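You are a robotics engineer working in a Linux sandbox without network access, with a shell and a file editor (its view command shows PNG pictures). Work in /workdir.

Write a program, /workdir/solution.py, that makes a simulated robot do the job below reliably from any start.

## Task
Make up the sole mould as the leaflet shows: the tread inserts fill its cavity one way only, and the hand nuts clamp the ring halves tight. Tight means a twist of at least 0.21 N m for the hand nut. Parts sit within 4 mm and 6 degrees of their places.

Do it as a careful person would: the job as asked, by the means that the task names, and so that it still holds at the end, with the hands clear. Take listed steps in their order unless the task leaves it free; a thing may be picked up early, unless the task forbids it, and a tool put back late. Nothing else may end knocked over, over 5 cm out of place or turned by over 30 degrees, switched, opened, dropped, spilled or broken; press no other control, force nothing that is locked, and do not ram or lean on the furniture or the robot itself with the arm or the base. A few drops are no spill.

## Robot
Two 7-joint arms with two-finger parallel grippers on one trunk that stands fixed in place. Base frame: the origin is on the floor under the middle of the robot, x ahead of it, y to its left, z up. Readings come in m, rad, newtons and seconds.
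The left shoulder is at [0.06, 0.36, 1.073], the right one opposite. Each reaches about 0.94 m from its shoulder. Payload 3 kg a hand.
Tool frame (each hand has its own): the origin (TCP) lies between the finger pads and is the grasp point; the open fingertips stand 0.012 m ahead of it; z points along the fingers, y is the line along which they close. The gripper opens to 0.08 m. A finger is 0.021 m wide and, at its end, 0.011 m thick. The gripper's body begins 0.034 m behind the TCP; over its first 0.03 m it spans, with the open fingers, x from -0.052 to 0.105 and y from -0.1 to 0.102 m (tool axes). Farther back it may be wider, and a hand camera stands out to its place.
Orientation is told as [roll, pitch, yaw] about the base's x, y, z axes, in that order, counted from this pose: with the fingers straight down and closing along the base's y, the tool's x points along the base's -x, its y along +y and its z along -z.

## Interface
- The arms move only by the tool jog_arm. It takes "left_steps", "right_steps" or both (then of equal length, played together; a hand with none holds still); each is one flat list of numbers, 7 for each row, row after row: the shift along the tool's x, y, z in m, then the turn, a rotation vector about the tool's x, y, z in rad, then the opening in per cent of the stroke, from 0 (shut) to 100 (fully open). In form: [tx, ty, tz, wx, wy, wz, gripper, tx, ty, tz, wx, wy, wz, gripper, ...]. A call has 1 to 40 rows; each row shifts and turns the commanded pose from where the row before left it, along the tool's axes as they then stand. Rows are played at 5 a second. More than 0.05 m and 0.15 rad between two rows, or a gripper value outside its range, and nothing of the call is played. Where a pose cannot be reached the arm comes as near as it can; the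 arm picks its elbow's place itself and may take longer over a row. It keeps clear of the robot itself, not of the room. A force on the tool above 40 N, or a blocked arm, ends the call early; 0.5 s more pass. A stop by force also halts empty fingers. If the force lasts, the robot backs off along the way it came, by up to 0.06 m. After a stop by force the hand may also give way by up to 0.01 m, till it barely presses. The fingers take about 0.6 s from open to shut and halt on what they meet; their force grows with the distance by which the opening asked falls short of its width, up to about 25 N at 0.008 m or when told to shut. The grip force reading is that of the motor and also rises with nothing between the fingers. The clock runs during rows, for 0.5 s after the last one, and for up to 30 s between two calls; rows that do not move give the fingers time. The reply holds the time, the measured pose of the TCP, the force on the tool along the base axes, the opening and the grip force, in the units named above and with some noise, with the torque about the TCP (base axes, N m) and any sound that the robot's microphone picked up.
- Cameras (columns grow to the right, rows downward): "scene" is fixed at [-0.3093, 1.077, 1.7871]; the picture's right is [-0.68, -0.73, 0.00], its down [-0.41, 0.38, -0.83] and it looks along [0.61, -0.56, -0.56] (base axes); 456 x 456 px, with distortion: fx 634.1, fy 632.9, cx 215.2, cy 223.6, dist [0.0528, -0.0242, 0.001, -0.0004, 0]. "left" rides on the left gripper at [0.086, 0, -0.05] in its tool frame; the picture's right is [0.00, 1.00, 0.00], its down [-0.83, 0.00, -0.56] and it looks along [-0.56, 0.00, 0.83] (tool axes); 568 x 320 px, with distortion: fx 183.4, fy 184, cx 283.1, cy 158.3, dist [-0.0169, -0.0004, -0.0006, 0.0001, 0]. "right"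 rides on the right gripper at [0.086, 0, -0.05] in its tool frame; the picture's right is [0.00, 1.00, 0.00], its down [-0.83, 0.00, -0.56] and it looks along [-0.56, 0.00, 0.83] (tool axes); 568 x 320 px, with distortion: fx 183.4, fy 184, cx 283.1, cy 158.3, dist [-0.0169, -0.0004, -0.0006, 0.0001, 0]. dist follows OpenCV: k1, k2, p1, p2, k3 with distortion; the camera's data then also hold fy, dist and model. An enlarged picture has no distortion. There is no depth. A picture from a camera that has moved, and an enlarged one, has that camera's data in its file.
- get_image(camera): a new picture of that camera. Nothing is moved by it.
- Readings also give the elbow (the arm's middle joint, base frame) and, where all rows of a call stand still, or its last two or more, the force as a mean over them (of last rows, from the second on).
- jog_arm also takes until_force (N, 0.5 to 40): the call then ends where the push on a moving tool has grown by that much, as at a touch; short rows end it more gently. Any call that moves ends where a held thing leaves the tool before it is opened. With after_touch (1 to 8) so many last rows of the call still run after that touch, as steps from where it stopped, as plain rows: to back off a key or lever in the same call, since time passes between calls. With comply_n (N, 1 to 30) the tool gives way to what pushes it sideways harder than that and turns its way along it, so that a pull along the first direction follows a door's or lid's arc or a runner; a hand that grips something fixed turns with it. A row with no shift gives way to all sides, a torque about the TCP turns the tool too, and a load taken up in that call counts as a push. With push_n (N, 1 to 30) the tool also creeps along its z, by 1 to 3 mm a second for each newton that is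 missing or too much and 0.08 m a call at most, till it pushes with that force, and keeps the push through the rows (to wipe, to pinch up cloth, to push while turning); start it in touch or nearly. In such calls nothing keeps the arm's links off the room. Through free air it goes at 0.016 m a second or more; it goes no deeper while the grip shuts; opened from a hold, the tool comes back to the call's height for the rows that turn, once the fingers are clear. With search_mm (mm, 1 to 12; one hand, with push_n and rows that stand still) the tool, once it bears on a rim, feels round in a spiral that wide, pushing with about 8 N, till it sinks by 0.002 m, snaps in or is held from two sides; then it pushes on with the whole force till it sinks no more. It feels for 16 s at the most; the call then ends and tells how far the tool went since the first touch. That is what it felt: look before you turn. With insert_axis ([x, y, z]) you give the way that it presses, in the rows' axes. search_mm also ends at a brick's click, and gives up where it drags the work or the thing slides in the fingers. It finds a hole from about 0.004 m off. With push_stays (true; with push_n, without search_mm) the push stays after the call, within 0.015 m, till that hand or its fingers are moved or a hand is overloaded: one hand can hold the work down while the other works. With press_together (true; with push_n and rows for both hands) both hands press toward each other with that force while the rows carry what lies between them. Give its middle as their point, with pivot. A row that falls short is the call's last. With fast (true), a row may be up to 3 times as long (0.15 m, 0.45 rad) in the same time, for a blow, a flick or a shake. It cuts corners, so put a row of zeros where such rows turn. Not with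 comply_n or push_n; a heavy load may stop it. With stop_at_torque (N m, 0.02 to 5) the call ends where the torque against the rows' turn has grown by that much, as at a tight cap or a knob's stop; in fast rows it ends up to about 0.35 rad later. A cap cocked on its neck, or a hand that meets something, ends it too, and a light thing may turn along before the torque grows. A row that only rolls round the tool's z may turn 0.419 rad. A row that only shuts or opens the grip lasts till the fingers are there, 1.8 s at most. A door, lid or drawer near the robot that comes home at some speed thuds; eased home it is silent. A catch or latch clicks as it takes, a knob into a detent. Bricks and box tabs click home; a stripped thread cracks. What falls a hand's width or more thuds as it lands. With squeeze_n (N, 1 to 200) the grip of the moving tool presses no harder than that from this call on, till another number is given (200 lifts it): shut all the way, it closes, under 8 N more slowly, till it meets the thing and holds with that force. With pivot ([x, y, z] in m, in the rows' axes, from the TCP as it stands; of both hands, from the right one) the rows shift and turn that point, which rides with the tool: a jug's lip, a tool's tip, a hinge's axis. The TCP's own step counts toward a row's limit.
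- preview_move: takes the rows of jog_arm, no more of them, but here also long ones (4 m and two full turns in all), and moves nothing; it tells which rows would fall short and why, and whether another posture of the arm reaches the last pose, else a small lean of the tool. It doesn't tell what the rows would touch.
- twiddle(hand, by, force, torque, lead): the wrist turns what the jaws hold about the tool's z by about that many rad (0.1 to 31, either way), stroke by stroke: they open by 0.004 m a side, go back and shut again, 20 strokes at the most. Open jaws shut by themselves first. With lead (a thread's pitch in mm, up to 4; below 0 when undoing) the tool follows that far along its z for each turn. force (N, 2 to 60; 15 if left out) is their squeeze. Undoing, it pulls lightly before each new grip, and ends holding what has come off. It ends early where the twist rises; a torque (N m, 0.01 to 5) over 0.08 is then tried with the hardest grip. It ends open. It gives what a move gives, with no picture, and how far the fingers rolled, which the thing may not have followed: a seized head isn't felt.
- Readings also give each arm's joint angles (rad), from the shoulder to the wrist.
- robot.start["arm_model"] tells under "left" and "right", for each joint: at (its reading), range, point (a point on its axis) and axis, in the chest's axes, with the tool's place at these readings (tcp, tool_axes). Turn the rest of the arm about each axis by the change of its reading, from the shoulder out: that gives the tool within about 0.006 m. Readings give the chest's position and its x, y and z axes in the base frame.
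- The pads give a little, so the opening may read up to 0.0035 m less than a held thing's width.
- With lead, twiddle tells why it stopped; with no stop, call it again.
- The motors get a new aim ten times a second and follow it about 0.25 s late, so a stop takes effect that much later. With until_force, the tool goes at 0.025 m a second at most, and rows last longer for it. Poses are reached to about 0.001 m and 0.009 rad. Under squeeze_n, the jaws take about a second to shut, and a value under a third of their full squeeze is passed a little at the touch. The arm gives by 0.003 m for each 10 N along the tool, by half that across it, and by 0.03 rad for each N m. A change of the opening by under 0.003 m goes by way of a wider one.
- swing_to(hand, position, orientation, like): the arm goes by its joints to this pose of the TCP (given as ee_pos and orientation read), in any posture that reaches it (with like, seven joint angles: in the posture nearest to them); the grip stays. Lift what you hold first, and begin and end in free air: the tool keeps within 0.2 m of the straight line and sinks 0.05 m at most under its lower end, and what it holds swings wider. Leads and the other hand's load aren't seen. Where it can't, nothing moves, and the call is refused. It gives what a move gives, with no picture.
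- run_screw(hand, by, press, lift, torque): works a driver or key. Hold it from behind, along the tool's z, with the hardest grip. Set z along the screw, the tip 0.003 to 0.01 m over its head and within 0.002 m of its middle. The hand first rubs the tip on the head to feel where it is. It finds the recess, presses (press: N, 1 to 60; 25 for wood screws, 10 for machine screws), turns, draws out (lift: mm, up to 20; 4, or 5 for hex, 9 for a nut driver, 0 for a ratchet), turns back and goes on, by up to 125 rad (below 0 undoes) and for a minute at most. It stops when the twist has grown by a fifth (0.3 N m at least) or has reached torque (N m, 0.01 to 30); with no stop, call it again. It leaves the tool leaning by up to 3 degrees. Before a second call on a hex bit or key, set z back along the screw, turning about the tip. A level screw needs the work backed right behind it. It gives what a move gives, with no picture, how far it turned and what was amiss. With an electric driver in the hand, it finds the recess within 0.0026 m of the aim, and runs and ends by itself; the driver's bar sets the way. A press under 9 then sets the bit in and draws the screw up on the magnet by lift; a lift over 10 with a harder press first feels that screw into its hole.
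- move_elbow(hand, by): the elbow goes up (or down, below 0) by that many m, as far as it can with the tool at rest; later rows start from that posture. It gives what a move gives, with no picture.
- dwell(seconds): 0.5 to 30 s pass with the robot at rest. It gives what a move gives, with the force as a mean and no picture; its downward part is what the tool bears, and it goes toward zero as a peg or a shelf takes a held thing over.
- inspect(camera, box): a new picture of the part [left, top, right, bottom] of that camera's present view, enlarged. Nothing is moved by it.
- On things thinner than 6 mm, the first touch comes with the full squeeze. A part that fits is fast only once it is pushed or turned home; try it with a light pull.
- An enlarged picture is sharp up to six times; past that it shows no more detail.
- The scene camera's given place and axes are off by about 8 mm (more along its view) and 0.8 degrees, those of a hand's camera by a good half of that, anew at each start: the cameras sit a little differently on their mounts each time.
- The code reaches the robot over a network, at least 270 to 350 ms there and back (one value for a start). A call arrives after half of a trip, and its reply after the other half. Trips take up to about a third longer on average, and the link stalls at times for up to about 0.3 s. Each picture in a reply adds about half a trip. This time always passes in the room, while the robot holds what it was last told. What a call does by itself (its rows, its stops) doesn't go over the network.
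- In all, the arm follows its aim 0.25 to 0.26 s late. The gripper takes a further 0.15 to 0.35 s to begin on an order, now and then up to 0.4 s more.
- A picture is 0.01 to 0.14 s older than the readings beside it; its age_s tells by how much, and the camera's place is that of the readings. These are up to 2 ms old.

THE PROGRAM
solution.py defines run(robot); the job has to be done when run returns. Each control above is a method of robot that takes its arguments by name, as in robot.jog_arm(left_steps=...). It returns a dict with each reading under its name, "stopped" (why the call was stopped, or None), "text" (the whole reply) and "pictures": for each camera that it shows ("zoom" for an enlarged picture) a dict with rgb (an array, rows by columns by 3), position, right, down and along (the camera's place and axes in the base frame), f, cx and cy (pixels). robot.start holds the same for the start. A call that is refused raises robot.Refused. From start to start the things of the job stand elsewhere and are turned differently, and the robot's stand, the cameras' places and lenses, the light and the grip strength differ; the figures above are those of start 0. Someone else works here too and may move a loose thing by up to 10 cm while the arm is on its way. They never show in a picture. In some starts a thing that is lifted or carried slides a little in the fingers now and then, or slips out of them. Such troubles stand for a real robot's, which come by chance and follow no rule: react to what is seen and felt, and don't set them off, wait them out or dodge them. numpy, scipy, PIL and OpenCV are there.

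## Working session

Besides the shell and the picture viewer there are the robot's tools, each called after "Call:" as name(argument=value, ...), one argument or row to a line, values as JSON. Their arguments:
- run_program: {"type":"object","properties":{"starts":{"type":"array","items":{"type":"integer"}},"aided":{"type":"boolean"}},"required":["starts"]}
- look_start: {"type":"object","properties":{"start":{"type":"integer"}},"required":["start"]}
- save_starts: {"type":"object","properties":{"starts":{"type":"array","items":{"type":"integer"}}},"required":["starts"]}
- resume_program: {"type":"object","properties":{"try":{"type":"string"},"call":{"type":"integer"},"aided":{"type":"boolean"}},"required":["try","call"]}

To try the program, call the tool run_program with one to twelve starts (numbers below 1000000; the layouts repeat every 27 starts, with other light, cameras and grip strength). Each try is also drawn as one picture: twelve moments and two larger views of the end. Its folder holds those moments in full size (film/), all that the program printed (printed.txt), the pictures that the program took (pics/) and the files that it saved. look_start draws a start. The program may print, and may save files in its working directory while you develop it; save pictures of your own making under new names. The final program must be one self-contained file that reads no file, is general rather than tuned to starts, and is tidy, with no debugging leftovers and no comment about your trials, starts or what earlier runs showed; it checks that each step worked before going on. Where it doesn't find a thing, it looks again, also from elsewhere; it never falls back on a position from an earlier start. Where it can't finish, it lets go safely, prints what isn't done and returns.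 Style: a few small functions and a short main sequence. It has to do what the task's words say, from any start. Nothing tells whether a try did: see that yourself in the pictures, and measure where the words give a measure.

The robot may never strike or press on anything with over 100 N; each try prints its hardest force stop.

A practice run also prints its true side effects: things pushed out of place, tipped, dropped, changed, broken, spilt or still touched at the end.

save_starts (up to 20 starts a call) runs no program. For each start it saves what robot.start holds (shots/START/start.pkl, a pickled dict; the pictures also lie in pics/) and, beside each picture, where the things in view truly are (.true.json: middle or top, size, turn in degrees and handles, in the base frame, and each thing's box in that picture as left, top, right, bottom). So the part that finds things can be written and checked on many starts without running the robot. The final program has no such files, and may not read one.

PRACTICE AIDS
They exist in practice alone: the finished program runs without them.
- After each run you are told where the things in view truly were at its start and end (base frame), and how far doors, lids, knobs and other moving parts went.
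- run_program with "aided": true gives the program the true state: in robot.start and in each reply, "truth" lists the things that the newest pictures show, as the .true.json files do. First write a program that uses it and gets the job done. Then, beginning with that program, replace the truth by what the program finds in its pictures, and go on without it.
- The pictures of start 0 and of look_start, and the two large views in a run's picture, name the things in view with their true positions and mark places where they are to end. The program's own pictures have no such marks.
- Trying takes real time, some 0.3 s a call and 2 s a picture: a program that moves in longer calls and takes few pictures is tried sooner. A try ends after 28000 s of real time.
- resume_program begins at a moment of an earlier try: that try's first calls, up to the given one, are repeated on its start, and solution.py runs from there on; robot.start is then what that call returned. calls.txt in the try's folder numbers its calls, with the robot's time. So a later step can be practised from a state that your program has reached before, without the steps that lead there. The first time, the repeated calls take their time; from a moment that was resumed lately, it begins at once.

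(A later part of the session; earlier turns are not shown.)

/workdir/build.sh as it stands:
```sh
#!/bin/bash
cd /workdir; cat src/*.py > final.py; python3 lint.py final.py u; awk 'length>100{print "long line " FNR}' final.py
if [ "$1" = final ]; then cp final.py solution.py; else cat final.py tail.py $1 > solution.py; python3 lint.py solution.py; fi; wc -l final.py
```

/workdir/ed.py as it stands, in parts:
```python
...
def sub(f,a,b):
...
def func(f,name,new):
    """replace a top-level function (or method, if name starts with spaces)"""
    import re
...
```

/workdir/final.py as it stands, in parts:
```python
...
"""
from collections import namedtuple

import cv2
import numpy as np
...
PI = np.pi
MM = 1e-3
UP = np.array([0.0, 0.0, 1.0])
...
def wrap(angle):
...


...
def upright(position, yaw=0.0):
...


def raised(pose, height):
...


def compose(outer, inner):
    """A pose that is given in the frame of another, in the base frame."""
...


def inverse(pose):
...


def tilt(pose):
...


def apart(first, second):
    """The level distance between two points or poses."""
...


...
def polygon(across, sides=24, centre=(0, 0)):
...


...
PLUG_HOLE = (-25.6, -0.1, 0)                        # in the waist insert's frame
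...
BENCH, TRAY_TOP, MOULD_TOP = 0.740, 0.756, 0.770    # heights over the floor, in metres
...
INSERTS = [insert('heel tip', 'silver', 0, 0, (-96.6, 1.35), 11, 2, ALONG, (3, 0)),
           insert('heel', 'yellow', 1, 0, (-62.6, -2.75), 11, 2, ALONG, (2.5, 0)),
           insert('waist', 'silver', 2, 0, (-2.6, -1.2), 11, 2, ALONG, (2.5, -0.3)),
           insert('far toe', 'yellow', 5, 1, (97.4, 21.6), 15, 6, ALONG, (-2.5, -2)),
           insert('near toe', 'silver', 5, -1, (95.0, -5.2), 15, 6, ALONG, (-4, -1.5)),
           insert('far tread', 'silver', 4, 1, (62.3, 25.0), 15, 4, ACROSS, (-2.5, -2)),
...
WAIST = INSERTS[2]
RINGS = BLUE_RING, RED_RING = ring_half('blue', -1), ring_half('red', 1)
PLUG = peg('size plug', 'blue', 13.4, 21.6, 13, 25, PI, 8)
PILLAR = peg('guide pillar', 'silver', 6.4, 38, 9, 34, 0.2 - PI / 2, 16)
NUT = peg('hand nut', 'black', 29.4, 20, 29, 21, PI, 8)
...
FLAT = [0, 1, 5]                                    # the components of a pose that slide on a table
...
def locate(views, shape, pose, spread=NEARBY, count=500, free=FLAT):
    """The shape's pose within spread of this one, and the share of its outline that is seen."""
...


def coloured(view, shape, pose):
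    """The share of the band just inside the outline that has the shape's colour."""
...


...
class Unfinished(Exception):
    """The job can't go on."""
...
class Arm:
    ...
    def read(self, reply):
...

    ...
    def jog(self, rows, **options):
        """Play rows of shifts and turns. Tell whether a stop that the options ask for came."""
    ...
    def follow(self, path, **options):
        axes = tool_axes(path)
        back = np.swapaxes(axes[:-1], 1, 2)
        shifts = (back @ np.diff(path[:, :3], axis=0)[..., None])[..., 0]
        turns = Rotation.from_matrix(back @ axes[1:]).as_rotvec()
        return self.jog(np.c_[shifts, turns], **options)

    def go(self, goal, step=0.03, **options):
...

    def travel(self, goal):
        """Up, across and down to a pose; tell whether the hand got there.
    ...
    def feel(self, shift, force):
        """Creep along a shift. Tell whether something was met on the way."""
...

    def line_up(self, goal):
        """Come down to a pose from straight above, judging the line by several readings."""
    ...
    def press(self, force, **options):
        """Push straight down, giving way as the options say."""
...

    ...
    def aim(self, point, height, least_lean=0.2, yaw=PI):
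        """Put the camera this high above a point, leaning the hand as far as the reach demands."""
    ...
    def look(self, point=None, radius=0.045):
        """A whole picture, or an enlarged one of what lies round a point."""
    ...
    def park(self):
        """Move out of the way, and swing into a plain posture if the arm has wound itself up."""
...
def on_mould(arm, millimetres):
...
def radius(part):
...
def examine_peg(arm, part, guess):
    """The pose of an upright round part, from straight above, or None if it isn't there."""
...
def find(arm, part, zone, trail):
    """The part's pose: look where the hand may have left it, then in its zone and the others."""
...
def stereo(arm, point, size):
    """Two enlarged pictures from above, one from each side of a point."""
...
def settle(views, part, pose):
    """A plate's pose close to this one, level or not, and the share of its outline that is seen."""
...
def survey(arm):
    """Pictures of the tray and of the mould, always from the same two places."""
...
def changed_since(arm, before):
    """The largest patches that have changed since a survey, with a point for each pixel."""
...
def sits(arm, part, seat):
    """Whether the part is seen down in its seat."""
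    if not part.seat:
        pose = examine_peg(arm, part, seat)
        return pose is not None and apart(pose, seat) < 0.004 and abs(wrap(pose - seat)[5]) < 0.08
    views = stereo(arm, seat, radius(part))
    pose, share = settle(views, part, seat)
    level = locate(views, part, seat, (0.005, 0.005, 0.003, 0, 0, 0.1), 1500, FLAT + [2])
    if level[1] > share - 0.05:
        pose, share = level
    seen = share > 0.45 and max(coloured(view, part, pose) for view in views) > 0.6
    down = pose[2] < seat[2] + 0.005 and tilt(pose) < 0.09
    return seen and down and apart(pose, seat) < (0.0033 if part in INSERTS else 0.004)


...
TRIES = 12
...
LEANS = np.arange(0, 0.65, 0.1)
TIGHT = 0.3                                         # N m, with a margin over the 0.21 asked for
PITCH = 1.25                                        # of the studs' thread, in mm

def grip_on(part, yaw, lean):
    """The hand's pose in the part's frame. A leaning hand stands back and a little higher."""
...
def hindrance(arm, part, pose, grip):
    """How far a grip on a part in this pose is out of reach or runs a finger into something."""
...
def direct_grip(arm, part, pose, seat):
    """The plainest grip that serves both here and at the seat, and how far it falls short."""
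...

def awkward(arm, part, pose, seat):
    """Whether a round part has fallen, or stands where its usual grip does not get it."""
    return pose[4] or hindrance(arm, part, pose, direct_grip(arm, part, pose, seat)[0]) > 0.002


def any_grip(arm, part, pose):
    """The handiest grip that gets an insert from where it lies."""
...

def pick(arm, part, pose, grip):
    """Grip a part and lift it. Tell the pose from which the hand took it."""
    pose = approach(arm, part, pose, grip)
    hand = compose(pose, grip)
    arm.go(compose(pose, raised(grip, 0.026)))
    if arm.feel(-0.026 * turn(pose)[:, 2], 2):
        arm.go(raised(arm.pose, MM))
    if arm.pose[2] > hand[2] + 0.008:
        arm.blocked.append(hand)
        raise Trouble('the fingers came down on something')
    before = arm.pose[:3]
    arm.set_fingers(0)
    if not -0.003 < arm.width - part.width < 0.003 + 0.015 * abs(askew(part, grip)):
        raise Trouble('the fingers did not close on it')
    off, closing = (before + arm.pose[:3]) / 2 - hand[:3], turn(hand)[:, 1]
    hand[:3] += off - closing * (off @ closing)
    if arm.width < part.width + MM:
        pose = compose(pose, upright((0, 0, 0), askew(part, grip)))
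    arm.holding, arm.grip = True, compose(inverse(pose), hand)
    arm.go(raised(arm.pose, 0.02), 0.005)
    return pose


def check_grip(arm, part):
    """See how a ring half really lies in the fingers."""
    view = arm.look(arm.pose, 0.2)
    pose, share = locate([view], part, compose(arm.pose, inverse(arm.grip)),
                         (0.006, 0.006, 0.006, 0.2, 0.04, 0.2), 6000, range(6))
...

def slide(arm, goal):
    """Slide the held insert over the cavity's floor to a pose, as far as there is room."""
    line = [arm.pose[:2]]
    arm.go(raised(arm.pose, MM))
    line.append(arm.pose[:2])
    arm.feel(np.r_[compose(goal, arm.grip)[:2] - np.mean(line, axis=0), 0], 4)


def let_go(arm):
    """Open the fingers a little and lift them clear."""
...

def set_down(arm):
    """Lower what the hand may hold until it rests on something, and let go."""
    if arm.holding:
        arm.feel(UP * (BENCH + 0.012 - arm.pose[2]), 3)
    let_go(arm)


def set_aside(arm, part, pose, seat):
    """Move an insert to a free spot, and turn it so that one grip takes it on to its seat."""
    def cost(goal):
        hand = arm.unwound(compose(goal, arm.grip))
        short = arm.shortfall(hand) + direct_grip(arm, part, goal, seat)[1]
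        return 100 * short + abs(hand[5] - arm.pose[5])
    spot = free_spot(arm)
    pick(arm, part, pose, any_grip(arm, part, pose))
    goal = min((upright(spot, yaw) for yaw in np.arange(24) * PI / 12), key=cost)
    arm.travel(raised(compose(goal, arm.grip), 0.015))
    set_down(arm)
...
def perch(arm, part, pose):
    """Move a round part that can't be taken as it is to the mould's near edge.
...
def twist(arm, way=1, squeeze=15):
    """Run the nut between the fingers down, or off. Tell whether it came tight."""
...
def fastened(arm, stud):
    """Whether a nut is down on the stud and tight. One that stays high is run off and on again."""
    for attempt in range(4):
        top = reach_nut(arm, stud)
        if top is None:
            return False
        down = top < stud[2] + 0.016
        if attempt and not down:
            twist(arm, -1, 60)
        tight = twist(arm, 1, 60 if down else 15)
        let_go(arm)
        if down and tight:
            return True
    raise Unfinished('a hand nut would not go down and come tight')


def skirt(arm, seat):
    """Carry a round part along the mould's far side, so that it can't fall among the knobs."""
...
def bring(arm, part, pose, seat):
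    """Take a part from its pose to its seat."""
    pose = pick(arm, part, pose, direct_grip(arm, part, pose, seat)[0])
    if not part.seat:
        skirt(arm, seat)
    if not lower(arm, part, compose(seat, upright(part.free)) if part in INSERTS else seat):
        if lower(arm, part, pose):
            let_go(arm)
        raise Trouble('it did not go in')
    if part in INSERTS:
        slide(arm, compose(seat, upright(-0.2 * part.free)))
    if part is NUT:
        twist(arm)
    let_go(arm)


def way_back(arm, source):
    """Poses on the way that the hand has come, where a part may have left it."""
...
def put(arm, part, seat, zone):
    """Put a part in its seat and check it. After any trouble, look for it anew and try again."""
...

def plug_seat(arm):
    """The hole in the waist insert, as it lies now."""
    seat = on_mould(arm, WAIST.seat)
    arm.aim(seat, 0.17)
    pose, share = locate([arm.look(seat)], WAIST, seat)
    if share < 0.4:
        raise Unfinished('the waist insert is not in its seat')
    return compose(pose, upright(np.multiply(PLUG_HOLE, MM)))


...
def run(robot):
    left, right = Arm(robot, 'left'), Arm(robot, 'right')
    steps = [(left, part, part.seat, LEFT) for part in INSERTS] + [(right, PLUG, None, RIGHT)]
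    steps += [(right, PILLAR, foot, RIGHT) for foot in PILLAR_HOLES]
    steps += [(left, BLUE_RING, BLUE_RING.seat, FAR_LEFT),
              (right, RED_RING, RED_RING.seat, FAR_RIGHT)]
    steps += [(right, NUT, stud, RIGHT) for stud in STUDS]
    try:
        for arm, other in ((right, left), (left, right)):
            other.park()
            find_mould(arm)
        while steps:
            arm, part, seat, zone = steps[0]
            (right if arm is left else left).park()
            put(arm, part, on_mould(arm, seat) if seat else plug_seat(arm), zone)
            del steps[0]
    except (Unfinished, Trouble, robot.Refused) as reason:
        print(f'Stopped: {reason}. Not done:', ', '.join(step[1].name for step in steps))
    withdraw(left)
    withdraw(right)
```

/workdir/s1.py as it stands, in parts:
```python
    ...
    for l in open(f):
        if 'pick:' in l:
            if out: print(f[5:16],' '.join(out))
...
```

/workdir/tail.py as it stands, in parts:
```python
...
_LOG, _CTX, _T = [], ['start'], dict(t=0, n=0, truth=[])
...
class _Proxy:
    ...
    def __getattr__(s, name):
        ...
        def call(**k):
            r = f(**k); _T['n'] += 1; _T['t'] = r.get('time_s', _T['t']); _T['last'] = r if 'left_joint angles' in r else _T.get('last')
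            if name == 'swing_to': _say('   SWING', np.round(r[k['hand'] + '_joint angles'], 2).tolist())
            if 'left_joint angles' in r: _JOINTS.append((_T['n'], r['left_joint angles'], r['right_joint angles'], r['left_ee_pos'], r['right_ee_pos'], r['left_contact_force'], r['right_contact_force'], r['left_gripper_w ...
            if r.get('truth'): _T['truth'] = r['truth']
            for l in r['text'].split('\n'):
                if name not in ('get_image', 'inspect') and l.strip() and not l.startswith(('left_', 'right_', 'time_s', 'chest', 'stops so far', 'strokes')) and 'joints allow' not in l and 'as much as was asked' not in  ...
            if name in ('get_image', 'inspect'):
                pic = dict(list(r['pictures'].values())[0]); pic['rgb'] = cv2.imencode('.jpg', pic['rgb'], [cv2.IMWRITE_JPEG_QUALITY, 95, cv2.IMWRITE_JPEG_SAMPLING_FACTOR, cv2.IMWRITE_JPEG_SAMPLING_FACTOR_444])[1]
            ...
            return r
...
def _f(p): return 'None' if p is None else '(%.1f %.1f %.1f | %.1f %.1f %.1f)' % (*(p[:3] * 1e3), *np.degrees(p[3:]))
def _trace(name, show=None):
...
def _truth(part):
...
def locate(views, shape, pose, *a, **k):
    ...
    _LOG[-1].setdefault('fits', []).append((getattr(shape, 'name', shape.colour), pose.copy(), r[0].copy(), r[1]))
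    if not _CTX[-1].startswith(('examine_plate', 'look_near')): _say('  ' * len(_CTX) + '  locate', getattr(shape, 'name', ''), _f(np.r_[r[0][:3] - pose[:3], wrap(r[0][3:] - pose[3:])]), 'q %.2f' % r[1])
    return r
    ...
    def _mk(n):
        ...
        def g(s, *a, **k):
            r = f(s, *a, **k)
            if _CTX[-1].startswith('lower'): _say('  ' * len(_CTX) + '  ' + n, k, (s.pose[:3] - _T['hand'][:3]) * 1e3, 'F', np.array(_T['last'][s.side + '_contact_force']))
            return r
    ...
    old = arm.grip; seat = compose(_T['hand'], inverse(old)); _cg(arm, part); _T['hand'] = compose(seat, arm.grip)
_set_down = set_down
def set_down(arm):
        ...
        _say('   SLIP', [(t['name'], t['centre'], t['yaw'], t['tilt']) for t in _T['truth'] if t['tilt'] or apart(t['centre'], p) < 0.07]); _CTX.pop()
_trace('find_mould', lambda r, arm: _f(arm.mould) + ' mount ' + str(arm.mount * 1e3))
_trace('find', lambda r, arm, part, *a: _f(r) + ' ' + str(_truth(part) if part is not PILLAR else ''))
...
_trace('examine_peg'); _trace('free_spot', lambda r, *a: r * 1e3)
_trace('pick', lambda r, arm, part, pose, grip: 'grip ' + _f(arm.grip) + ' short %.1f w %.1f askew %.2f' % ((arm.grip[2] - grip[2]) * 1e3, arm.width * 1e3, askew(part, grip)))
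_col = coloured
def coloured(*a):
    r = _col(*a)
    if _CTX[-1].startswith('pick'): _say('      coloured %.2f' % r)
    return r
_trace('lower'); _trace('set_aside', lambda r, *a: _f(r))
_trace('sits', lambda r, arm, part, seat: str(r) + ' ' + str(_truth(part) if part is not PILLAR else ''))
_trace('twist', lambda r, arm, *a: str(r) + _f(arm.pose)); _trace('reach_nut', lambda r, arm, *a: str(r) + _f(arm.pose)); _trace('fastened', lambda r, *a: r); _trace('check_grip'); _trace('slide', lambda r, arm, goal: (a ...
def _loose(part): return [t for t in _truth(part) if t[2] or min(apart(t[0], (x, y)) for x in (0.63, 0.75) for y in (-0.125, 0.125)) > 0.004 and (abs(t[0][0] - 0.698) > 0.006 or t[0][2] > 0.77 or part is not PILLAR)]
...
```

```bash
cd /workdir && cat ed.py && cat > e8.py <<'E'
from ed import *
sub(A,"from collections import namedtuple\n","from collections import namedtuple\nfrom contextlib import contextmanager\n")
sub(D,"        return self.jog(np.c_[shifts, turns], **options)\n",
"""        split = int(np.linalg.norm(shifts, axis=1).max() / 0.048) + 1
        return self.jog(np.repeat(np.c_[shifts, turns] / split, split, 0), **options)
""")
func(E,'sits','''def plug_hole(arm):
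    """The hole in the waist insert, as it lies now."""
    seat = on_mould(arm, WAIST.seat)
    for height in (0.17, 0.15, 0.19):
        arm.aim(seat, height)
        pose, share = locate([arm.look(seat)], WAIST, seat)
        if share > 0.4:
            return compose(pose, upright(np.multiply(PLUG_HOLE, MM)))
    raise Unfinished('the waist insert is not in its seat')


def seat_of(arm, part, spot):
    return plug_hole(arm) if part is PLUG else on_mould(arm, spot)


def seen_down(arm, part, seat):
    """The pose of a part that is seen down in its seat or close by; None if it isn't."""
    if not part.seat:
        return examine_peg(arm, part, seat)
    views = stereo(arm, seat, radius(part))
    pose, share = settle(views, part, seat)
    level = locate(views, part, seat, (0.005, 0.005, 0.003, 0, 0, 0.1), 1500, FLAT + [2])
    if level[1] > share - 0.05:
        pose, share = level
    seen = share > 0.45 and max(coloured(view, part, pose) for view in views) > 0.6
    if seen and pose[2] < seat[2] + 0.005 and tilt(pose) < 0.09:
        return upright((*pose[:2], seat[2]), pose[5])


def close_to(pose, seat, distance, angle):
    return apart(pose, seat) < distance and abs(wrap(pose[5] - seat[5])) < angle


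def sits(arm, part, seat):
    """Whether the part is seen down in its seat."""
    pose = seen_down(arm, part, seat)
    allowed = 0.0035 if part in INSERTS + [PLUG] else 0.004
    return pose is not None and close_to(pose, seat, allowed, 0.08)
''')
func(F,'awkward','''def awkward(arm, part, pose, seat):
    """Whether a round part has fallen, is cocked in its hole or is beyond its usual grip."""
    cocked = 0.0035 < apart(pose, seat) < 0.012
    grip = direct_grip(arm, part, pose, seat)[0]
    return pose[4] or cocked or hindrance(arm, part, pose, grip) > 0.002
''')
sub(F,'''def pick(arm, part, pose, grip):
    """Grip a part and lift it. Tell the pose from which the hand took it."""''','''def grasp(arm, part, pose, grip):
    """Close the fingers on a part. Tell the pose in which the hand found it."""''')
sub(F,'''    arm.holding, arm.grip = True, compose(inverse(pose), hand)
    arm.go(raised(arm.pose, 0.02), 0.005)
    return pose
''','''    arm.holding, arm.grip = True, compose(inverse(pose), hand)
    return pose


def pick(arm, part, pose, grip):
    pose = grasp(arm, part, pose, grip)
    arm.go(raised(arm.pose, 0.02), 0.005)
    return pose
''')
func(F,'lower','''def tap(arm, part, hand):
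    """Come down lightly toward a pose. Tell whether the held part got past the seat's rim."""
    arm.line_up(raised(hand, part.depth + 0.006))
    arm.feel(-UP * (part.depth + 0.01), 5)
    return arm.pose[2] < hand[2] + part.depth - MM


def lower(arm, part, seat):
    """Lower the held part into a seat, feeling for the way in. Tell whether it went in."""
    if not arm.travel(raised(compose(seat, arm.grip), part.depth + 0.025)):
        return False
    if part in RINGS:
        check_grip(arm, part)
    hand = compose(seat, arm.grip)
    for x, y in TAPS if part in (PLUG, NUT) else TAPS[:1]:
        if tap(arm, part, hand + (x, y, 0, 0, 0, 0)):
            break
    for options in (dict(comply_n=1), dict(search_mm=3)):
        if arm.pose[2] > hand[2] + 0.0028:
            arm.press(14, **options)
    down = arm.pose[2] < hand[2] + 0.005 or part is NUT and arm.feel(UP * 0.004, 4)
    return down and apart(arm.pose, hand) < 0.012
''')
sub(F,"PITCH = 1.25 ","""STROKE = 2.7                                        # rad that a nut is turned in one grip
PITCH = 1.25 """)
sub(F,"TIGHT = 0.3 ","""TAPS = np.r_[[(0, 0)], polygon(3, 6)[[0, 3, 1, 4, 2, 5]], polygon(6, 10)] * MM
TIGHT = 0.3 """)
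func(F,'slide','''def slide(arm, goal):
    """Slide the held insert over the cavity's floor to a pose, as far as there is room."""
    line, hand = [arm.pose[:2]], compose(goal, arm.grip)
    arm.go(raised(arm.pose, MM))
    line.append(arm.pose[:2])
    shift = hand[:2] - np.mean(line, axis=0)
    arm.go(np.r_[arm.pose[:2] + shift, arm.pose[2], hand[3:]], MM, until_force=4)
''')
func(F,'set_down','''def set_down(arm):
    """Lower what the hand may hold until it rests on something, and let go."""
    if arm.holding:
        arm.holding = False
        arm.feel(UP * (BENCH + 0.012 - arm.pose[2]), 3)
    let_go(arm)


@contextmanager
def recovering(arm, part):
    """Where a step runs into trouble, tell of it and free the hand."""
    try:
        yield
    except Trouble as trouble:
        print(f'{part.name}: {trouble}')
        set_down(arm)
''')
func(F,'twist','''def twist(arm, stud, way=1, squeeze=15):
    """Run the nut between the fingers down, or off. Tell whether it came tight.

    Between strokes the fingers go back barely open, so that they pass the ring's handle.
    """
    hand = np.r_[stud[:2], arm.pose[2], compose(stud, grip_on(NUT, PI, 0))[3:]]
    arm.opening, arm.holding = NUT.width + 0.008, False
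    for _ in range(24):
        stop = arm.read(arm.robot.twiddle(hand=arm.side, by=STROKE * way, lead=PITCH * way,
                                          force=squeeze, torque=TIGHT if way > 0 else 3 * TIGHT))
        if stop:
            break
        hand = raised(hand, -way * PITCH * MM * STROKE / (2 * PI))
        arm.go(hand)
    return 'rose to the torque' in stop
''')
sub(F,"twist(arm, -1, 60)","twist(arm, stud, -1, 60)")
sub(F,"twist(arm, 1, 60","twist(arm, stud, 1, 60")
sub(F,"        twist(arm)\n","        twist(arm, seat)\n")
func(F,'skirt','')
sub(F,"    if not part.seat:\n        skirt(arm, seat)\n","")
func(F,'plug_seat','''def true_up(arm):
    """Slide back those inserts that later ones have pushed aside."""
    for part in INSERTS:
        seat = on_mould(arm, part.seat)
        pose = seen_down(arm, part, seat)
        if pose is not None and not close_to(pose, seat, 0.0025, 0.06):
            with recovering(arm, part):
                grasp(arm, part, pose, direct_grip(arm, part, pose, seat)[0])
                slide(arm, seat)
                let_go(arm)
''')
func(F,'put','''def put(arm, part, spot, zone):
    """Put a part in its seat and check it. After any trouble, look for it anew and try again."""
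    seat, before, trail = seat_of(arm, part, spot), None if part.seat else survey(arm), []
    for _ in range(TRIES):
        pose = find(arm, part, zone, trail)
        if pose is not None:
            with recovering(arm, part):
                if part in INSERTS and direct_grip(arm, part, pose, seat)[1] > 0:
                    pose = set_aside(arm, part, pose, seat)
                if not part.seat and awkward(arm, part, pose, seat):
                    perch(arm, part, pose)
                else:
                    bring(arm, part, pose, seat)
            trail = way_back(arm, pose)
        seat = seat_of(arm, part, spot)
        if fastened(arm, seat) if part is NUT else sits(arm, part, seat):
            return
        if not part.seat:
            trail = changed_since(arm, before)
    raise Unfinished(f'the {part.name} ' + ('was not found' if pose is None else 'did not go in'))
''')
sub(F,'''            arm, part, seat, zone = steps[0]
            (right if arm is left else left).park()
            put(arm, part, on_mould(arm, seat) if seat else plug_seat(arm), zone)
''','''            arm, part, spot, zone = steps[0]
            (right if arm is left else left).park()
            put(arm, part, spot, zone)
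            if part is INSERTS[-1]:
                true_up(arm)
''')
# logging
import re
s=open(T).read()
s=s[:s.index('_set_down = set_down')]+s[s.index("_trace('find_mould'"):]
s=s.replace("_trace('plug_seat'","_trace('true_up'); _trace('plug_hole'").replace("_trace('pick',","_trace('grasp',").replace("startswith('pick')","startswith('grasp')")
s=s.replace("_trace('sits',","_trace('seen_down', lambda r, arm, part, seat: (_f(np.r_[r[:3] - seat[:3], wrap(r[3:] - seat[3:])]) if r is not None else 'None') + ' ' + str(_truth(part) if part is not PILLAR else '')) \n_trace('sits',")
s=s.replace("'F', np.array(_T['last'][s.side + '_contact_force']))","'F', np.array(_T['last'][s.side + '_contact_force']), np.degrees(wrap(s.pose[3:] - _T['hand'][3:])))")
s=s.replace("('examine_plate', 'look_near')","('examine_plate', 'look_near', 'seen_down')")
s=s.replace("and 'joints allow' not in l","and 'joints allow' not in l and not l.startswith('fingers rolled: 2.')")
open(T,'w').write(s)
E
python3 e8.py && sed -i "s/'pick:' in l/('pick:' in l or 'grasp:' in l)/" s1.py && ./build.sh && grep -n -B3 -A3 "^def bring" final.py
```

```text
A,B,C,D,E,F=['src/'+n+'.py' for n in ('a_geometry','b_parts','c_vision','d_arm','e_finding','f_handling')];T='tail.py'
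def sub(f,a,b):
    s=open(f).read(); assert s.count(a)==1,(f,a,s.count(a)); open(f,'w').write(s.replace(a,b))
def func(f,name,new):
    """replace a top-level function (or method, if name starts with spaces)"""
    import re
    s=open(f).read(); ind=name[:len(name)-len(name.lstrip())]
    m=re.search(r'^'+ind+'def '+name.strip()+r'\(.*?\n(?=\n*(?:'+(ind+r'def |' if ind else '')+r'\S|\Z))',s,re.S|re.M); assert m,name
    open(f,'w').write(s[:m.start()]+new.lstrip('\n')+s[m.end():])
unused: ['run']
1228 final.py
1138-
1139-
1140-
1141:def bring(arm, part, pose, seat):
1142-    """Take a part from its pose to its seat."""
1143-    pose = pick(arm, part, pose, direct_grip(arm, part, pose, seat)[0])
1144-    if not lower(arm, part, compose(seat, upright(part.free)) if part in INSERTS else seat):
```

```bash
cd /workdir && python3 - <<'E'
import re,glob
for f in glob.glob('src/*.py'):
    s=open(f).read(); open(f,'w').write(re.sub(r'\n{4,}','\n\n\n',s))
E
./build.sh
```

```text
unused: ['run']
1226 final.py
```

Call:
run_program(
  starts=[7,8,9,12,28,29,31,33],
  aided=true,
)

```text
start 7: the program ran to its end; ended at 2304 s after 1080 calls; force stops 0; side effects: none; picture: runs/036_start7/film.png
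truly, at the start (base frame, m): heel tip insert middle [0.725, 0.32, 0.75], turned 68.0 degrees; heel insert middle [0.89, 0.232, 0.75], turned -95.0 degrees; waist insert middle [0.634, 0.408, 0.75], turned -66.0 degrees; size plug middle [0.638, -0.314, 0.767], turned -88.0 degrees; ball insert middle [0.829, 0.427, 0.75], turned 10.0 degrees; ball insert middle [0.601, 0.187, 0.75], turned -14.0 degrees; tread insert middle [0.737, 0.446, 0.75], turned -71.0 degrees; tread insert middle [0.808, 0.274, 0.75], turned 158.0 degrees; toe insert middle [0.616, 0.313, 0.75], turned -107.0 degrees; toe insert middle [0.72, 0.234, 0.75], turned -95.0 degrees; guide pillar middle [0.698, -0.249, 0.763], turned -90.0 degrees; guide pillar middle [0.698, -0.293, 0.763], turned -90.0 degrees; guide pillar middle [0.698, -0.337, 0.763], turned -90.0 degrees; guide pillar middle [0.698, -0.381, 0.763], turned -90.0 degrees; ring half middle [0.838, 0.039, 0.755], turned -89.0 degrees; ring half middle [0.839, -0.314, 0.755], turned -91.0 degrees
truly, at the end (base frame, m): heel tip insert middle [0.691, 0.099, 0.77], turned -90.0 degrees; heel insert middle [0.689, 0.062, 0.77], turned -89.0 degrees; waist insert middle [0.69, 0.018, 0.77], turned -90.0 degrees; size plug middle [0.689, 0.028, 0.771], turned -90.0 degrees; ball insert middle [0.673, -0.027, 0.77], turned -89.0 degrees; ball insert middle [0.712, -0.027, 0.77], turned -89.0 degrees; tread insert middle [0.675, -0.063, 0.77], turned -90.0 degrees; tread insert middle [0.714, -0.063, 0.77], turned -90.0 degrees; toe insert middle [0.682, -0.1, 0.77], turned -90.0 degrees; toe insert middle [0.715, -0.102, 0.77], turned -90.0 degrees; guide pillar middle [0.75, 0.125, 0.773], turned -92.0 degrees; guide pillar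 middle [0.63, 0.125, 0.773], turned -91.0 degrees; guide pillar middle [0.75, -0.125, 0.773], turned -88.0 degrees; guide pillar middle [0.63, -0.125, 0.773], turned -90.0 degrees; ring half middle [0.658, 0.0, 0.785], turned -90.0 degrees; ring half middle [0.729, 0.001, 0.785], turned -90.0 degrees
heel tip insert: it slipped out of the fingers
near toe insert: it slipped out of the fingers
near tread insert: it slipped out of the fingers
blue ring half: it slipped out of the fingers

start 8: the program ran to its end; ended at 2278 s after 993 calls; force stops 0; side effects: none; picture: runs/036_start8/film.png
truly, at the start (base frame, m): heel tip insert middle [0.72, 0.315, 0.75], turned 72.0 degrees; heel insert middle [0.865, 0.249, 0.75], turned -42.0 degrees; waist insert middle [0.629, 0.412, 0.75], turned -76.0 degrees; size plug middle [0.645, -0.315, 0.767], turned -90.0 degrees; ball insert middle [0.863, 0.408, 0.75], turned -21.0 degrees; ball insert middle [0.635, 0.231, 0.75], turned -39.0 degrees; tread insert middle [0.729, 0.425, 0.75], turned -124.0 degrees; tread insert middle [0.82, 0.339, 0.75], turned 160.0 degrees; toe insert middle [0.622, 0.311, 0.75], turned -137.0 degrees; toe insert middle [0.765, 0.235, 0.75], turned -93.0 degrees; guide pillar middle [0.698, -0.249, 0.763], turned -90.0 degrees; guide pillar middle [0.698, -0.293, 0.763], turned -90.0 degrees; guide pillar middle [0.698, -0.337, 0.763], turned -90.0 degrees; guide pillar middle [0.698, -0.381, 0.763], turned -90.0 degrees; ring half middle [0.892, 0.04, 0.755], turned -83.0 degrees; ring half middle [0.855, -0.318, 0.755], turned -99.0 degrees
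truly, at the end (base frame, m): heel tip insert middle [0.69, 0.1, 0.77], turned -91.0 degrees; heel insert middle [0.69, 0.064, 0.77], turned -91.0 degrees; waist insert middle [0.689, 0.018, 0.77], turned -90.0 degrees; size plug middle [0.688, 0.028, 0.771], turned -89.0 degrees; ball insert middle [0.672, -0.026, 0.77], turned -90.0 degrees; ball insert middle [0.712, -0.026, 0.77], turned -90.0 degrees; tread insert middle [0.675, -0.062, 0.77], turned -90.0 degrees; tread insert middle [0.714, -0.062, 0.77], turned -89.0 degrees; toe insert middle [0.682, -0.1, 0.77], turned -89.0 degrees; toe insert middle [0.715, -0.102, 0.77], turned -90.0 degrees; guide pillar middle [0.75, 0.125, 0.773], turned -94.0 degrees; guide pillar middle [0.63, 0.125, 0.773], turned -89.0 degrees; guide pillar middle [0.75, -0.125, 0.773], turned -92.0 degrees; guide pillar middle [0.63, -0.125, 0.773], turned -91.0 degrees; ring half middle [0.657, 0.001, 0.785], turned -90.0 degrees; ring half middle [0.728, 0.0, 0.785], turned -90.0 degrees

start 9: the program ran to its end; ended at 3040 s after 1296 calls; force stops 0; side effects: none; picture: runs/036_start9/film.png
truly, at the start (base frame, m): heel tip insert middle [0.717, 0.308, 0.75], turned 69.0 degrees; heel insert middle [0.81, 0.261, 0.75], turned -97.0 degrees; waist insert middle [0.647, 0.442, 0.75], turned -84.0 degrees; size plug middle [0.654, -0.314, 0.767], turned -84.0 degrees; ball insert middle [0.854, 0.4, 0.75], turned -3.0 degrees; ball insert middle [0.609, 0.197, 0.75], turned -14.0 degrees; tread insert middle [0.729, 0.393, 0.75], turned -83.0 degrees; tread insert middle [0.806, 0.333, 0.75], turned 165.0 degrees; toe insert middle [0.746, 0.195, 0.75], turned -90.0 degrees; toe insert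 middle [0.806, 0.189, 0.75], turned -105.0 degrees; guide pillar middle [0.698, -0.249, 0.763], turned -90.0 degrees; guide pillar middle [0.698, -0.293, 0.763], turned -90.0 degrees; guide pillar middle [0.698, -0.337, 0.763], turned -90.0 degrees; guide pillar middle [0.698, -0.381, 0.763], turned -90.0 degrees; ring half middle [0.928, 0.115, 0.755], turned -91.0 degrees; ring half middle [0.882, -0.259, 0.755], turned -109.0 degrees
truly, at the end (base frame, m): heel tip insert middle [0.691, 0.1, 0.77], turned -91.0 degrees; heel insert middle [0.689, 0.063, 0.77], turned -91.0 degrees; waist insert middle [0.691, 0.015, 0.77], turned -88.0 degrees; size plug middle [0.69, 0.025, 0.771], turned -89.0 degrees; ball insert middle [0.671, -0.029, 0.77], turned -88.0 degrees; ball insert middle [0.712, -0.028, 0.77], turned -89.0 degrees; tread insert middle [0.675, -0.064, 0.77], turned -88.0 degrees; tread insert middle [0.714, -0.064, 0.77], turned -89.0 degrees; toe insert middle [0.681, -0.1, 0.77], turned -89.0 degrees; toe insert middle [0.715, -0.102, 0.77], turned -90.0 degrees; guide pillar middle [0.75, 0.125, 0.773], turned -91.0 degrees; guide pillar middle [0.63, 0.125, 0.773], turned -87.0 degrees; guide pillar middle [0.75, -0.125, 0.773], turned -150.0 degrees; guide pillar middle [0.629, -0.125, 0.773], turned -87.0 degrees; ring half middle [0.657, 0.0, 0.785], turned -90.0 degrees; ring half middle [0.729, 0.0, 0.785], turned -90.0 degrees
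waist insert: it did not go in
waist insert: it slipped out of the fingers
far tread insert: it is no longer where it was seen
guide pillar: it slipped out of the fingers
blue ring half: it slipped out of the fingers
red ring half: it slipped out of the fingers

start 12: the program ran to its end; ended at 2709 s after 1177 calls; force stops 0; side effects: none; picture: runs/036_start12/film.png
truly, at the start (base frame, m): heel tip insert middle [0.726, 0.261, 0.75], turned 86.0 degrees; heel insert middle [0.859, 0.25, 0.75], turned -88.0 degrees; waist insert middle [0.633, 0.448, 0.75], turned -63.0 degrees; size plug middle [0.655, -0.315, 0.767], turned -98.0 degrees; ball insert middle [0.908, 0.372, 0.75], turned -9.0 degrees; ball insert middle [0.611, 0.197, 0.75], turned -10.0 degrees; tread insert middle [0.723, 0.43, 0.75], turned -90.0 degrees; tread insert middle [0.821, 0.343, 0.75], turned 166.0 degrees; toe insert middle [0.706, 0.348, 0.75], turned -150.0 degrees; toe insert middle [0.738, 0.189, 0.75], turned -84.0 degrees; guide pillar middle [0.698, -0.249, 0.763], turned -90.0 degrees; guide pillar middle [0.698, -0.293, 0.763], turned -90.0 degrees; guide pillar middle [0.698, -0.337, 0.763], turned -90.0 degrees; guide pillar middle [0.698, -0.381, 0.763], turned -90.0 degrees; ring half middle [0.881, 0.045, 0.755], turned -70.0 degrees; ring half middle [0.858, -0.288, 0.755], turned -82.0 degrees
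truly, at the end (base frame, m): heel tip insert middle [0.691, 0.099, 0.77], turned -90.0 degrees; heel insert middle [0.689, 0.063, 0.77], turned -90.0 degrees; waist insert middle [0.69, 0.019, 0.77], turned -90.0 degrees; size plug middle [0.689, 0.029, 0.771], turned -90.0 degrees; ball insert middle [0.673, -0.025, 0.77], turned -89.0 degrees; ball insert middle [0.712, -0.026, 0.77], turned -90.0 degrees; tread insert middle [0.676, -0.062, 0.77], turned -90.0 degrees; tread insert middle [0.714, -0.063, 0.77], turned -90.0 degrees; toe insert middle [0.738, 0.267, 0.747], turned -48.0 degrees; toe insert middle [0.694, 0.248, 0.748], turned 16.0 degrees; guide pillar middle [0.75, 0.125, 0.773], turned -91.0 degrees; guide pillar middle [0.63, 0.125, 0.773], turned -90.0 degrees; guide pillar middle [0.75, -0.125, 0.773], turned -99.0 degrees; guide pillar middle [0.63, -0.125, 0.773], turned -90.0 degrees; ring half middle [0.657, 0.0, 0.785], turned -90.0 degrees; ring half middle [0.728, 0.001, 0.785], turned -90.0 degrees
heel tip insert: it is no longer where it was seen
far toe insert: it slipped out of the fingers
SKIPPED lost twice far toe insert
near toe insert: it slipped out of the fingers
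SKIPPED lost twice near toe insert
far ball insert: the fingers came down on something
far ball insert: it slipped out of the fingers

start 28: the program ran to its end; ended at 2093 s after 928 calls; force stops 0; side effects: none; picture: runs/036_start28/film.png
truly, at the start (base frame, m): heel tip insert middle [0.722, 0.331, 0.75], turned 72.0 degrees; heel insert middle [0.843, 0.251, 0.75], turned -58.0 degrees; waist insert middle [0.634, 0.417, 0.75], turned -77.0 degrees; size plug middle [0.645, -0.32, 0.767], turned -83.0 degrees; ball insert middle [0.931, 0.32, 0.75], turned 28.0 degrees; ball insert middle [0.648, 0.25, 0.75], turned -35.0 degrees; tread insert middle [0.739, 0.42, 0.75], turned -116.0 degrees; tread insert middle [0.833, 0.336, 0.75], turned 157.0 degrees; toe insert middle [0.61, 0.324, 0.75], turned -126.0 degrees; toe insert middle [0.755, 0.238, 0.75], turned -88.0 degrees; guide pillar middle [0.698, -0.249, 0.763], turned -90.0 degrees; guide pillar middle [0.698, -0.293, 0.763], turned -90.0 degrees; guide pillar middle [0.698, -0.337, 0.763], turned -90.0 degrees; guide pillar middle [0.698, -0.381, 0.763], turned -90.0 degrees; ring half middle [0.892, 0.049, 0.755], turned -76.0 degrees; ring half middle [0.912, -0.276, 0.755], turned -80.0 degrees
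truly, at the end (base frame, m): heel tip insert middle [0.69, 0.1, 0.77], turned -91.0 degrees; heel insert middle [0.689, 0.062, 0.77], turned -90.0 degrees; waist insert middle [0.689, 0.018, 0.77], turned -90.0 degrees; size plug middle [0.688, 0.029, 0.771], turned -90.0 degrees; ball insert middle [0.671, -0.028, 0.77], turned -90.0 degrees; ball insert middle [0.71, -0.027, 0.77], turned -90.0 degrees; tread insert middle [0.676, -0.064, 0.77], turned -90.0 degrees; tread insert middle [0.714, -0.063, 0.77], turned -90.0 degrees; toe insert middle [0.681, -0.1, 0.77], turned -90.0 degrees; toe insert middle [0.714, -0.102, 0.77], turned -90.0 degrees; guide pillar middle [0.75, 0.125, 0.773], turned -88.0 degrees; guide pillar middle [0.629, 0.125, 0.773], turned -93.0 degrees; guide pillar middle [0.75, -0.125, 0.773], turned -90.0 degrees; guide pillar middle [0.629, -0.125, 0.773], turned -83.0 degrees; ring half middle [0.657, 0.0, 0.785], turned -90.0 degrees; ring half middle [0.729, 0.0, 0.785], turned -90.0 degrees
heel tip insert: it is no longer where it was seen

start 29: the program ran to its end; ended at 2024 s after 955 calls; force stops 1, the hardest at 44 N; side effects: none; picture: runs/036_start29/film.png
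truly, at the start (base frame, m): heel tip insert middle [0.723, 0.326, 0.75], turned 70.0 degrees; heel insert middle [0.795, 0.249, 0.75], turned -82.0 degrees; waist insert middle [0.637, 0.413, 0.75], turned -65.0 degrees; size plug middle [0.649, -0.324, 0.767], turned -92.0 degrees; ball insert middle [0.866, 0.396, 0.75], turned 8.0 degrees; ball insert middle [0.605, 0.222, 0.75], turned -2.0 degrees; tread insert middle [0.729, 0.423, 0.75], turned -96.0 degrees; tread insert middle [0.888, 0.255, 0.75], turned -167.0 degrees; toe insert middle [0.61, 0.293, 0.75], turned -126.0 degrees; toe insert middle [0.725, 0.247, 0.75], turned -106.0 degrees; guide pillar middle [0.698, -0.249, 0.763], turned -90.0 degrees; guide pillar middle [0.698, -0.293, 0.763], turned -90.0 degrees; guide pillar middle [0.698, -0.337, 0.763], turned -90.0 degrees; guide pillar middle [0.698, -0.381, 0.763], turned -90.0 degrees; ring half middle [0.845, 0.054, 0.755], turned -76.0 degrees; ring half middle [0.863, -0.3, 0.755], turned -105.0 degrees
truly, at the end (base frame, m): heel tip insert middle [0.69, 0.1, 0.77], turned -91.0 degrees; heel insert middle [0.689, 0.063, 0.77], turned -90.0 degrees; waist insert middle [0.69, 0.019, 0.77], turned -90.0 degrees; size plug middle [0.69, 0.03, 0.771], turned -89.0 degrees; ball insert middle [0.671, -0.028, 0.77], turned -90.0 degrees; ball insert middle [0.712, -0.027, 0.77], turned -91.0 degrees; tread insert middle [0.675, -0.063, 0.77], turned -90.0 degrees; tread insert middle [0.713, -0.063, 0.77], turned -90.0 degrees; toe insert middle [0.682, -0.1, 0.77], turned -90.0 degrees; toe insert middle [0.715, -0.102, 0.77], turned -90.0 degrees; guide pillar middle [0.75, 0.124, 0.773], turned -89.0 degrees; guide pillar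 middle [0.629, 0.125, 0.773], turned -92.0 degrees; guide pillar middle [0.75, -0.126, 0.773], turned -93.0 degrees; guide pillar middle [0.629, -0.125, 0.773], turned -86.0 degrees; ring half middle [0.657, 0.0, 0.785], turned -90.0 degrees; ring half middle [0.729, -0.001, 0.785], turned -90.0 degrees
size plug: it is no longer where it was seen

start 31: the program ran to its end; ended at 2919 s after 1230 calls; force stops 0; side effects: none; picture: runs/036_start31/film.png
truly, at the start (base frame, m): heel tip insert middle [0.717, 0.328, 0.75], turned 90.0 degrees; heel insert middle [0.833, 0.239, 0.75], turned -75.0 degrees; waist insert middle [0.658, 0.418, 0.75], turned -65.0 degrees; size plug middle [0.662, -0.328, 0.767], turned -88.0 degrees; ball insert middle [0.877, 0.384, 0.75], turned 23.0 degrees; ball insert middle [0.609, 0.195, 0.75], turned -39.0 degrees; tread insert middle [0.745, 0.391, 0.75], turned -90.0 degrees; tread insert middle [0.798, 0.322, 0.75], turned 155.0 degrees; toe insert middle [0.64, 0.305, 0.75], turned -132.0 degrees; toe insert middle [0.758, 0.254, 0.75], turned -98.0 degrees; guide pillar middle [0.698, -0.249, 0.763], turned -90.0 degrees; guide pillar middle [0.698, -0.293, 0.763], turned -90.0 degrees; guide pillar middle [0.698, -0.337, 0.763], turned -90.0 degrees; guide pillar middle [0.698, -0.381, 0.763], turned -90.0 degrees; ring half middle [0.891, 0.035, 0.755], turned -98.0 degrees; ring half middle [0.871, -0.294, 0.755], turned -101.0 degrees
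truly, at the end (base frame, m): heel tip insert middle [0.69, 0.1, 0.77], turned -90.0 degrees; heel insert middle [0.689, 0.064, 0.77], turned -90.0 degrees; waist insert middle [0.69, 0.02, 0.77], turned -90.0 degrees; size plug middle [0.688, 0.031, 0.771], turned -91.0 degrees; ball insert middle [0.671, -0.025, 0.77], turned -89.0 degrees; ball insert middle [0.711, -0.024, 0.77], turned -90.0 degrees; tread insert middle [0.674, -0.063, 0.77], turned -90.0 degrees; tread insert middle [0.713, -0.062, 0.77], turned -89.0 degrees; toe insert middle [0.682, -0.1, 0.77], turned -90.0 degrees; toe insert middle [0.715, -0.102, 0.77], turned -90.0 degrees; guide pillar middle [0.75, 0.125, 0.773], turned -88.0 degrees; guide pillar middle [0.63, 0.125, 0.773], turned -80.0 degrees; guide pillar middle [0.75, -0.125, 0.773], turned -89.0 degrees; guide pillar middle [0.63, -0.125, 0.773], turned -91.0 degrees; ring half middle [0.658, 0.001, 0.785], turned -90.0 degrees; ring half middle [0.727, 0.0, 0.785], turned -90.0 degrees
far toe insert: it is no longer where it was seen
near ball insert: it slipped out of the fingers
size plug: it is no longer where it was seen
red ring half: it slipped out of the fingers
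hand nut: it slipped out of the fingers
solution.py:893: UserWarning: Gimbal lock detected. Setting third angle to zero since it is not possible to uniquely determine all angles.
  return hindrance(arm, part, pose, grip) + arm.shortfall(compose(seat, grip))

start 33: the program ran to its end; ended at 2204 s after 963 calls; force stops 0; side effects: none; picture: runs/036_start33/film.png
truly, at the start (base frame, m): heel tip insert middle [0.718, 0.31, 0.75], turned 77.0 degrees; heel insert middle [0.822, 0.245, 0.75], turned -95.0 degrees; waist insert middle [0.647, 0.451, 0.75], turned -52.0 degrees; size plug middle [0.664, -0.312, 0.767], turned -100.0 degrees; ball insert middle [0.839, 0.386, 0.75], turned -9.0 degrees; ball insert middle [0.629, 0.189, 0.75], turned -37.0 degrees; tread insert middle [0.734, 0.391, 0.75], turned -85.0 degrees; tread insert middle [0.903, 0.33, 0.75], turned -180.0 degrees; toe insert middle [0.622, 0.319, 0.75], turned -148.0 degrees; toe insert middle [0.713, 0.234, 0.75], turned -105.0 degrees; guide pillar middle [0.698, -0.249, 0.763], turned -90.0 degrees; guide pillar middle [0.698, -0.293, 0.763], turned -90.0 degrees; guide pillar middle [0.698, -0.337, 0.763], turned -90.0 degrees; guide pillar middle [0.698, -0.381, 0.763], turned -90.0 degrees; ring half middle [0.895, 0.046, 0.755], turned -110.0 degrees; ring half middle [0.829, -0.33, 0.755], turned -104.0 degrees
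truly, at the end (base frame, m): heel tip insert middle [0.691, 0.099, 0.77], turned -91.0 degrees; heel insert middle [0.689, 0.063, 0.77], turned -91.0 degrees; waist insert middle [0.689, 0.019, 0.77], turned -90.0 degrees; size plug middle [0.688, 0.029, 0.771], turned -89.0 degrees; ball insert middle [0.673, -0.027, 0.77], turned -89.0 degrees; ball insert middle [0.712, -0.028, 0.77], turned -91.0 degrees; tread insert middle [0.675, -0.063, 0.77], turned -90.0 degrees; tread insert middle [0.714, -0.064, 0.77], turned -90.0 degrees; toe insert middle [0.682, -0.1, 0.77], turned -91.0 degrees; toe insert middle [0.715, -0.102, 0.77], turned -91.0 degrees; guide pillar middle [0.75, 0.125, 0.773], turned -91.0 degrees; guide pillar middle [0.63, 0.125, 0.773], turned -92.0 degrees; guide pillar middle [0.75, -0.125, 0.773], turned -90.0 degrees; guide pillar middle [0.63, -0.125, 0.773], turned -92.0 degrees; ring half middle [0.657, 0.0, 0.785], turned -90.0 degrees; ring half middle [0.729, -0.001, 0.785], turned -90.0 degrees
far toe insert: it is no longer where it was seen
```

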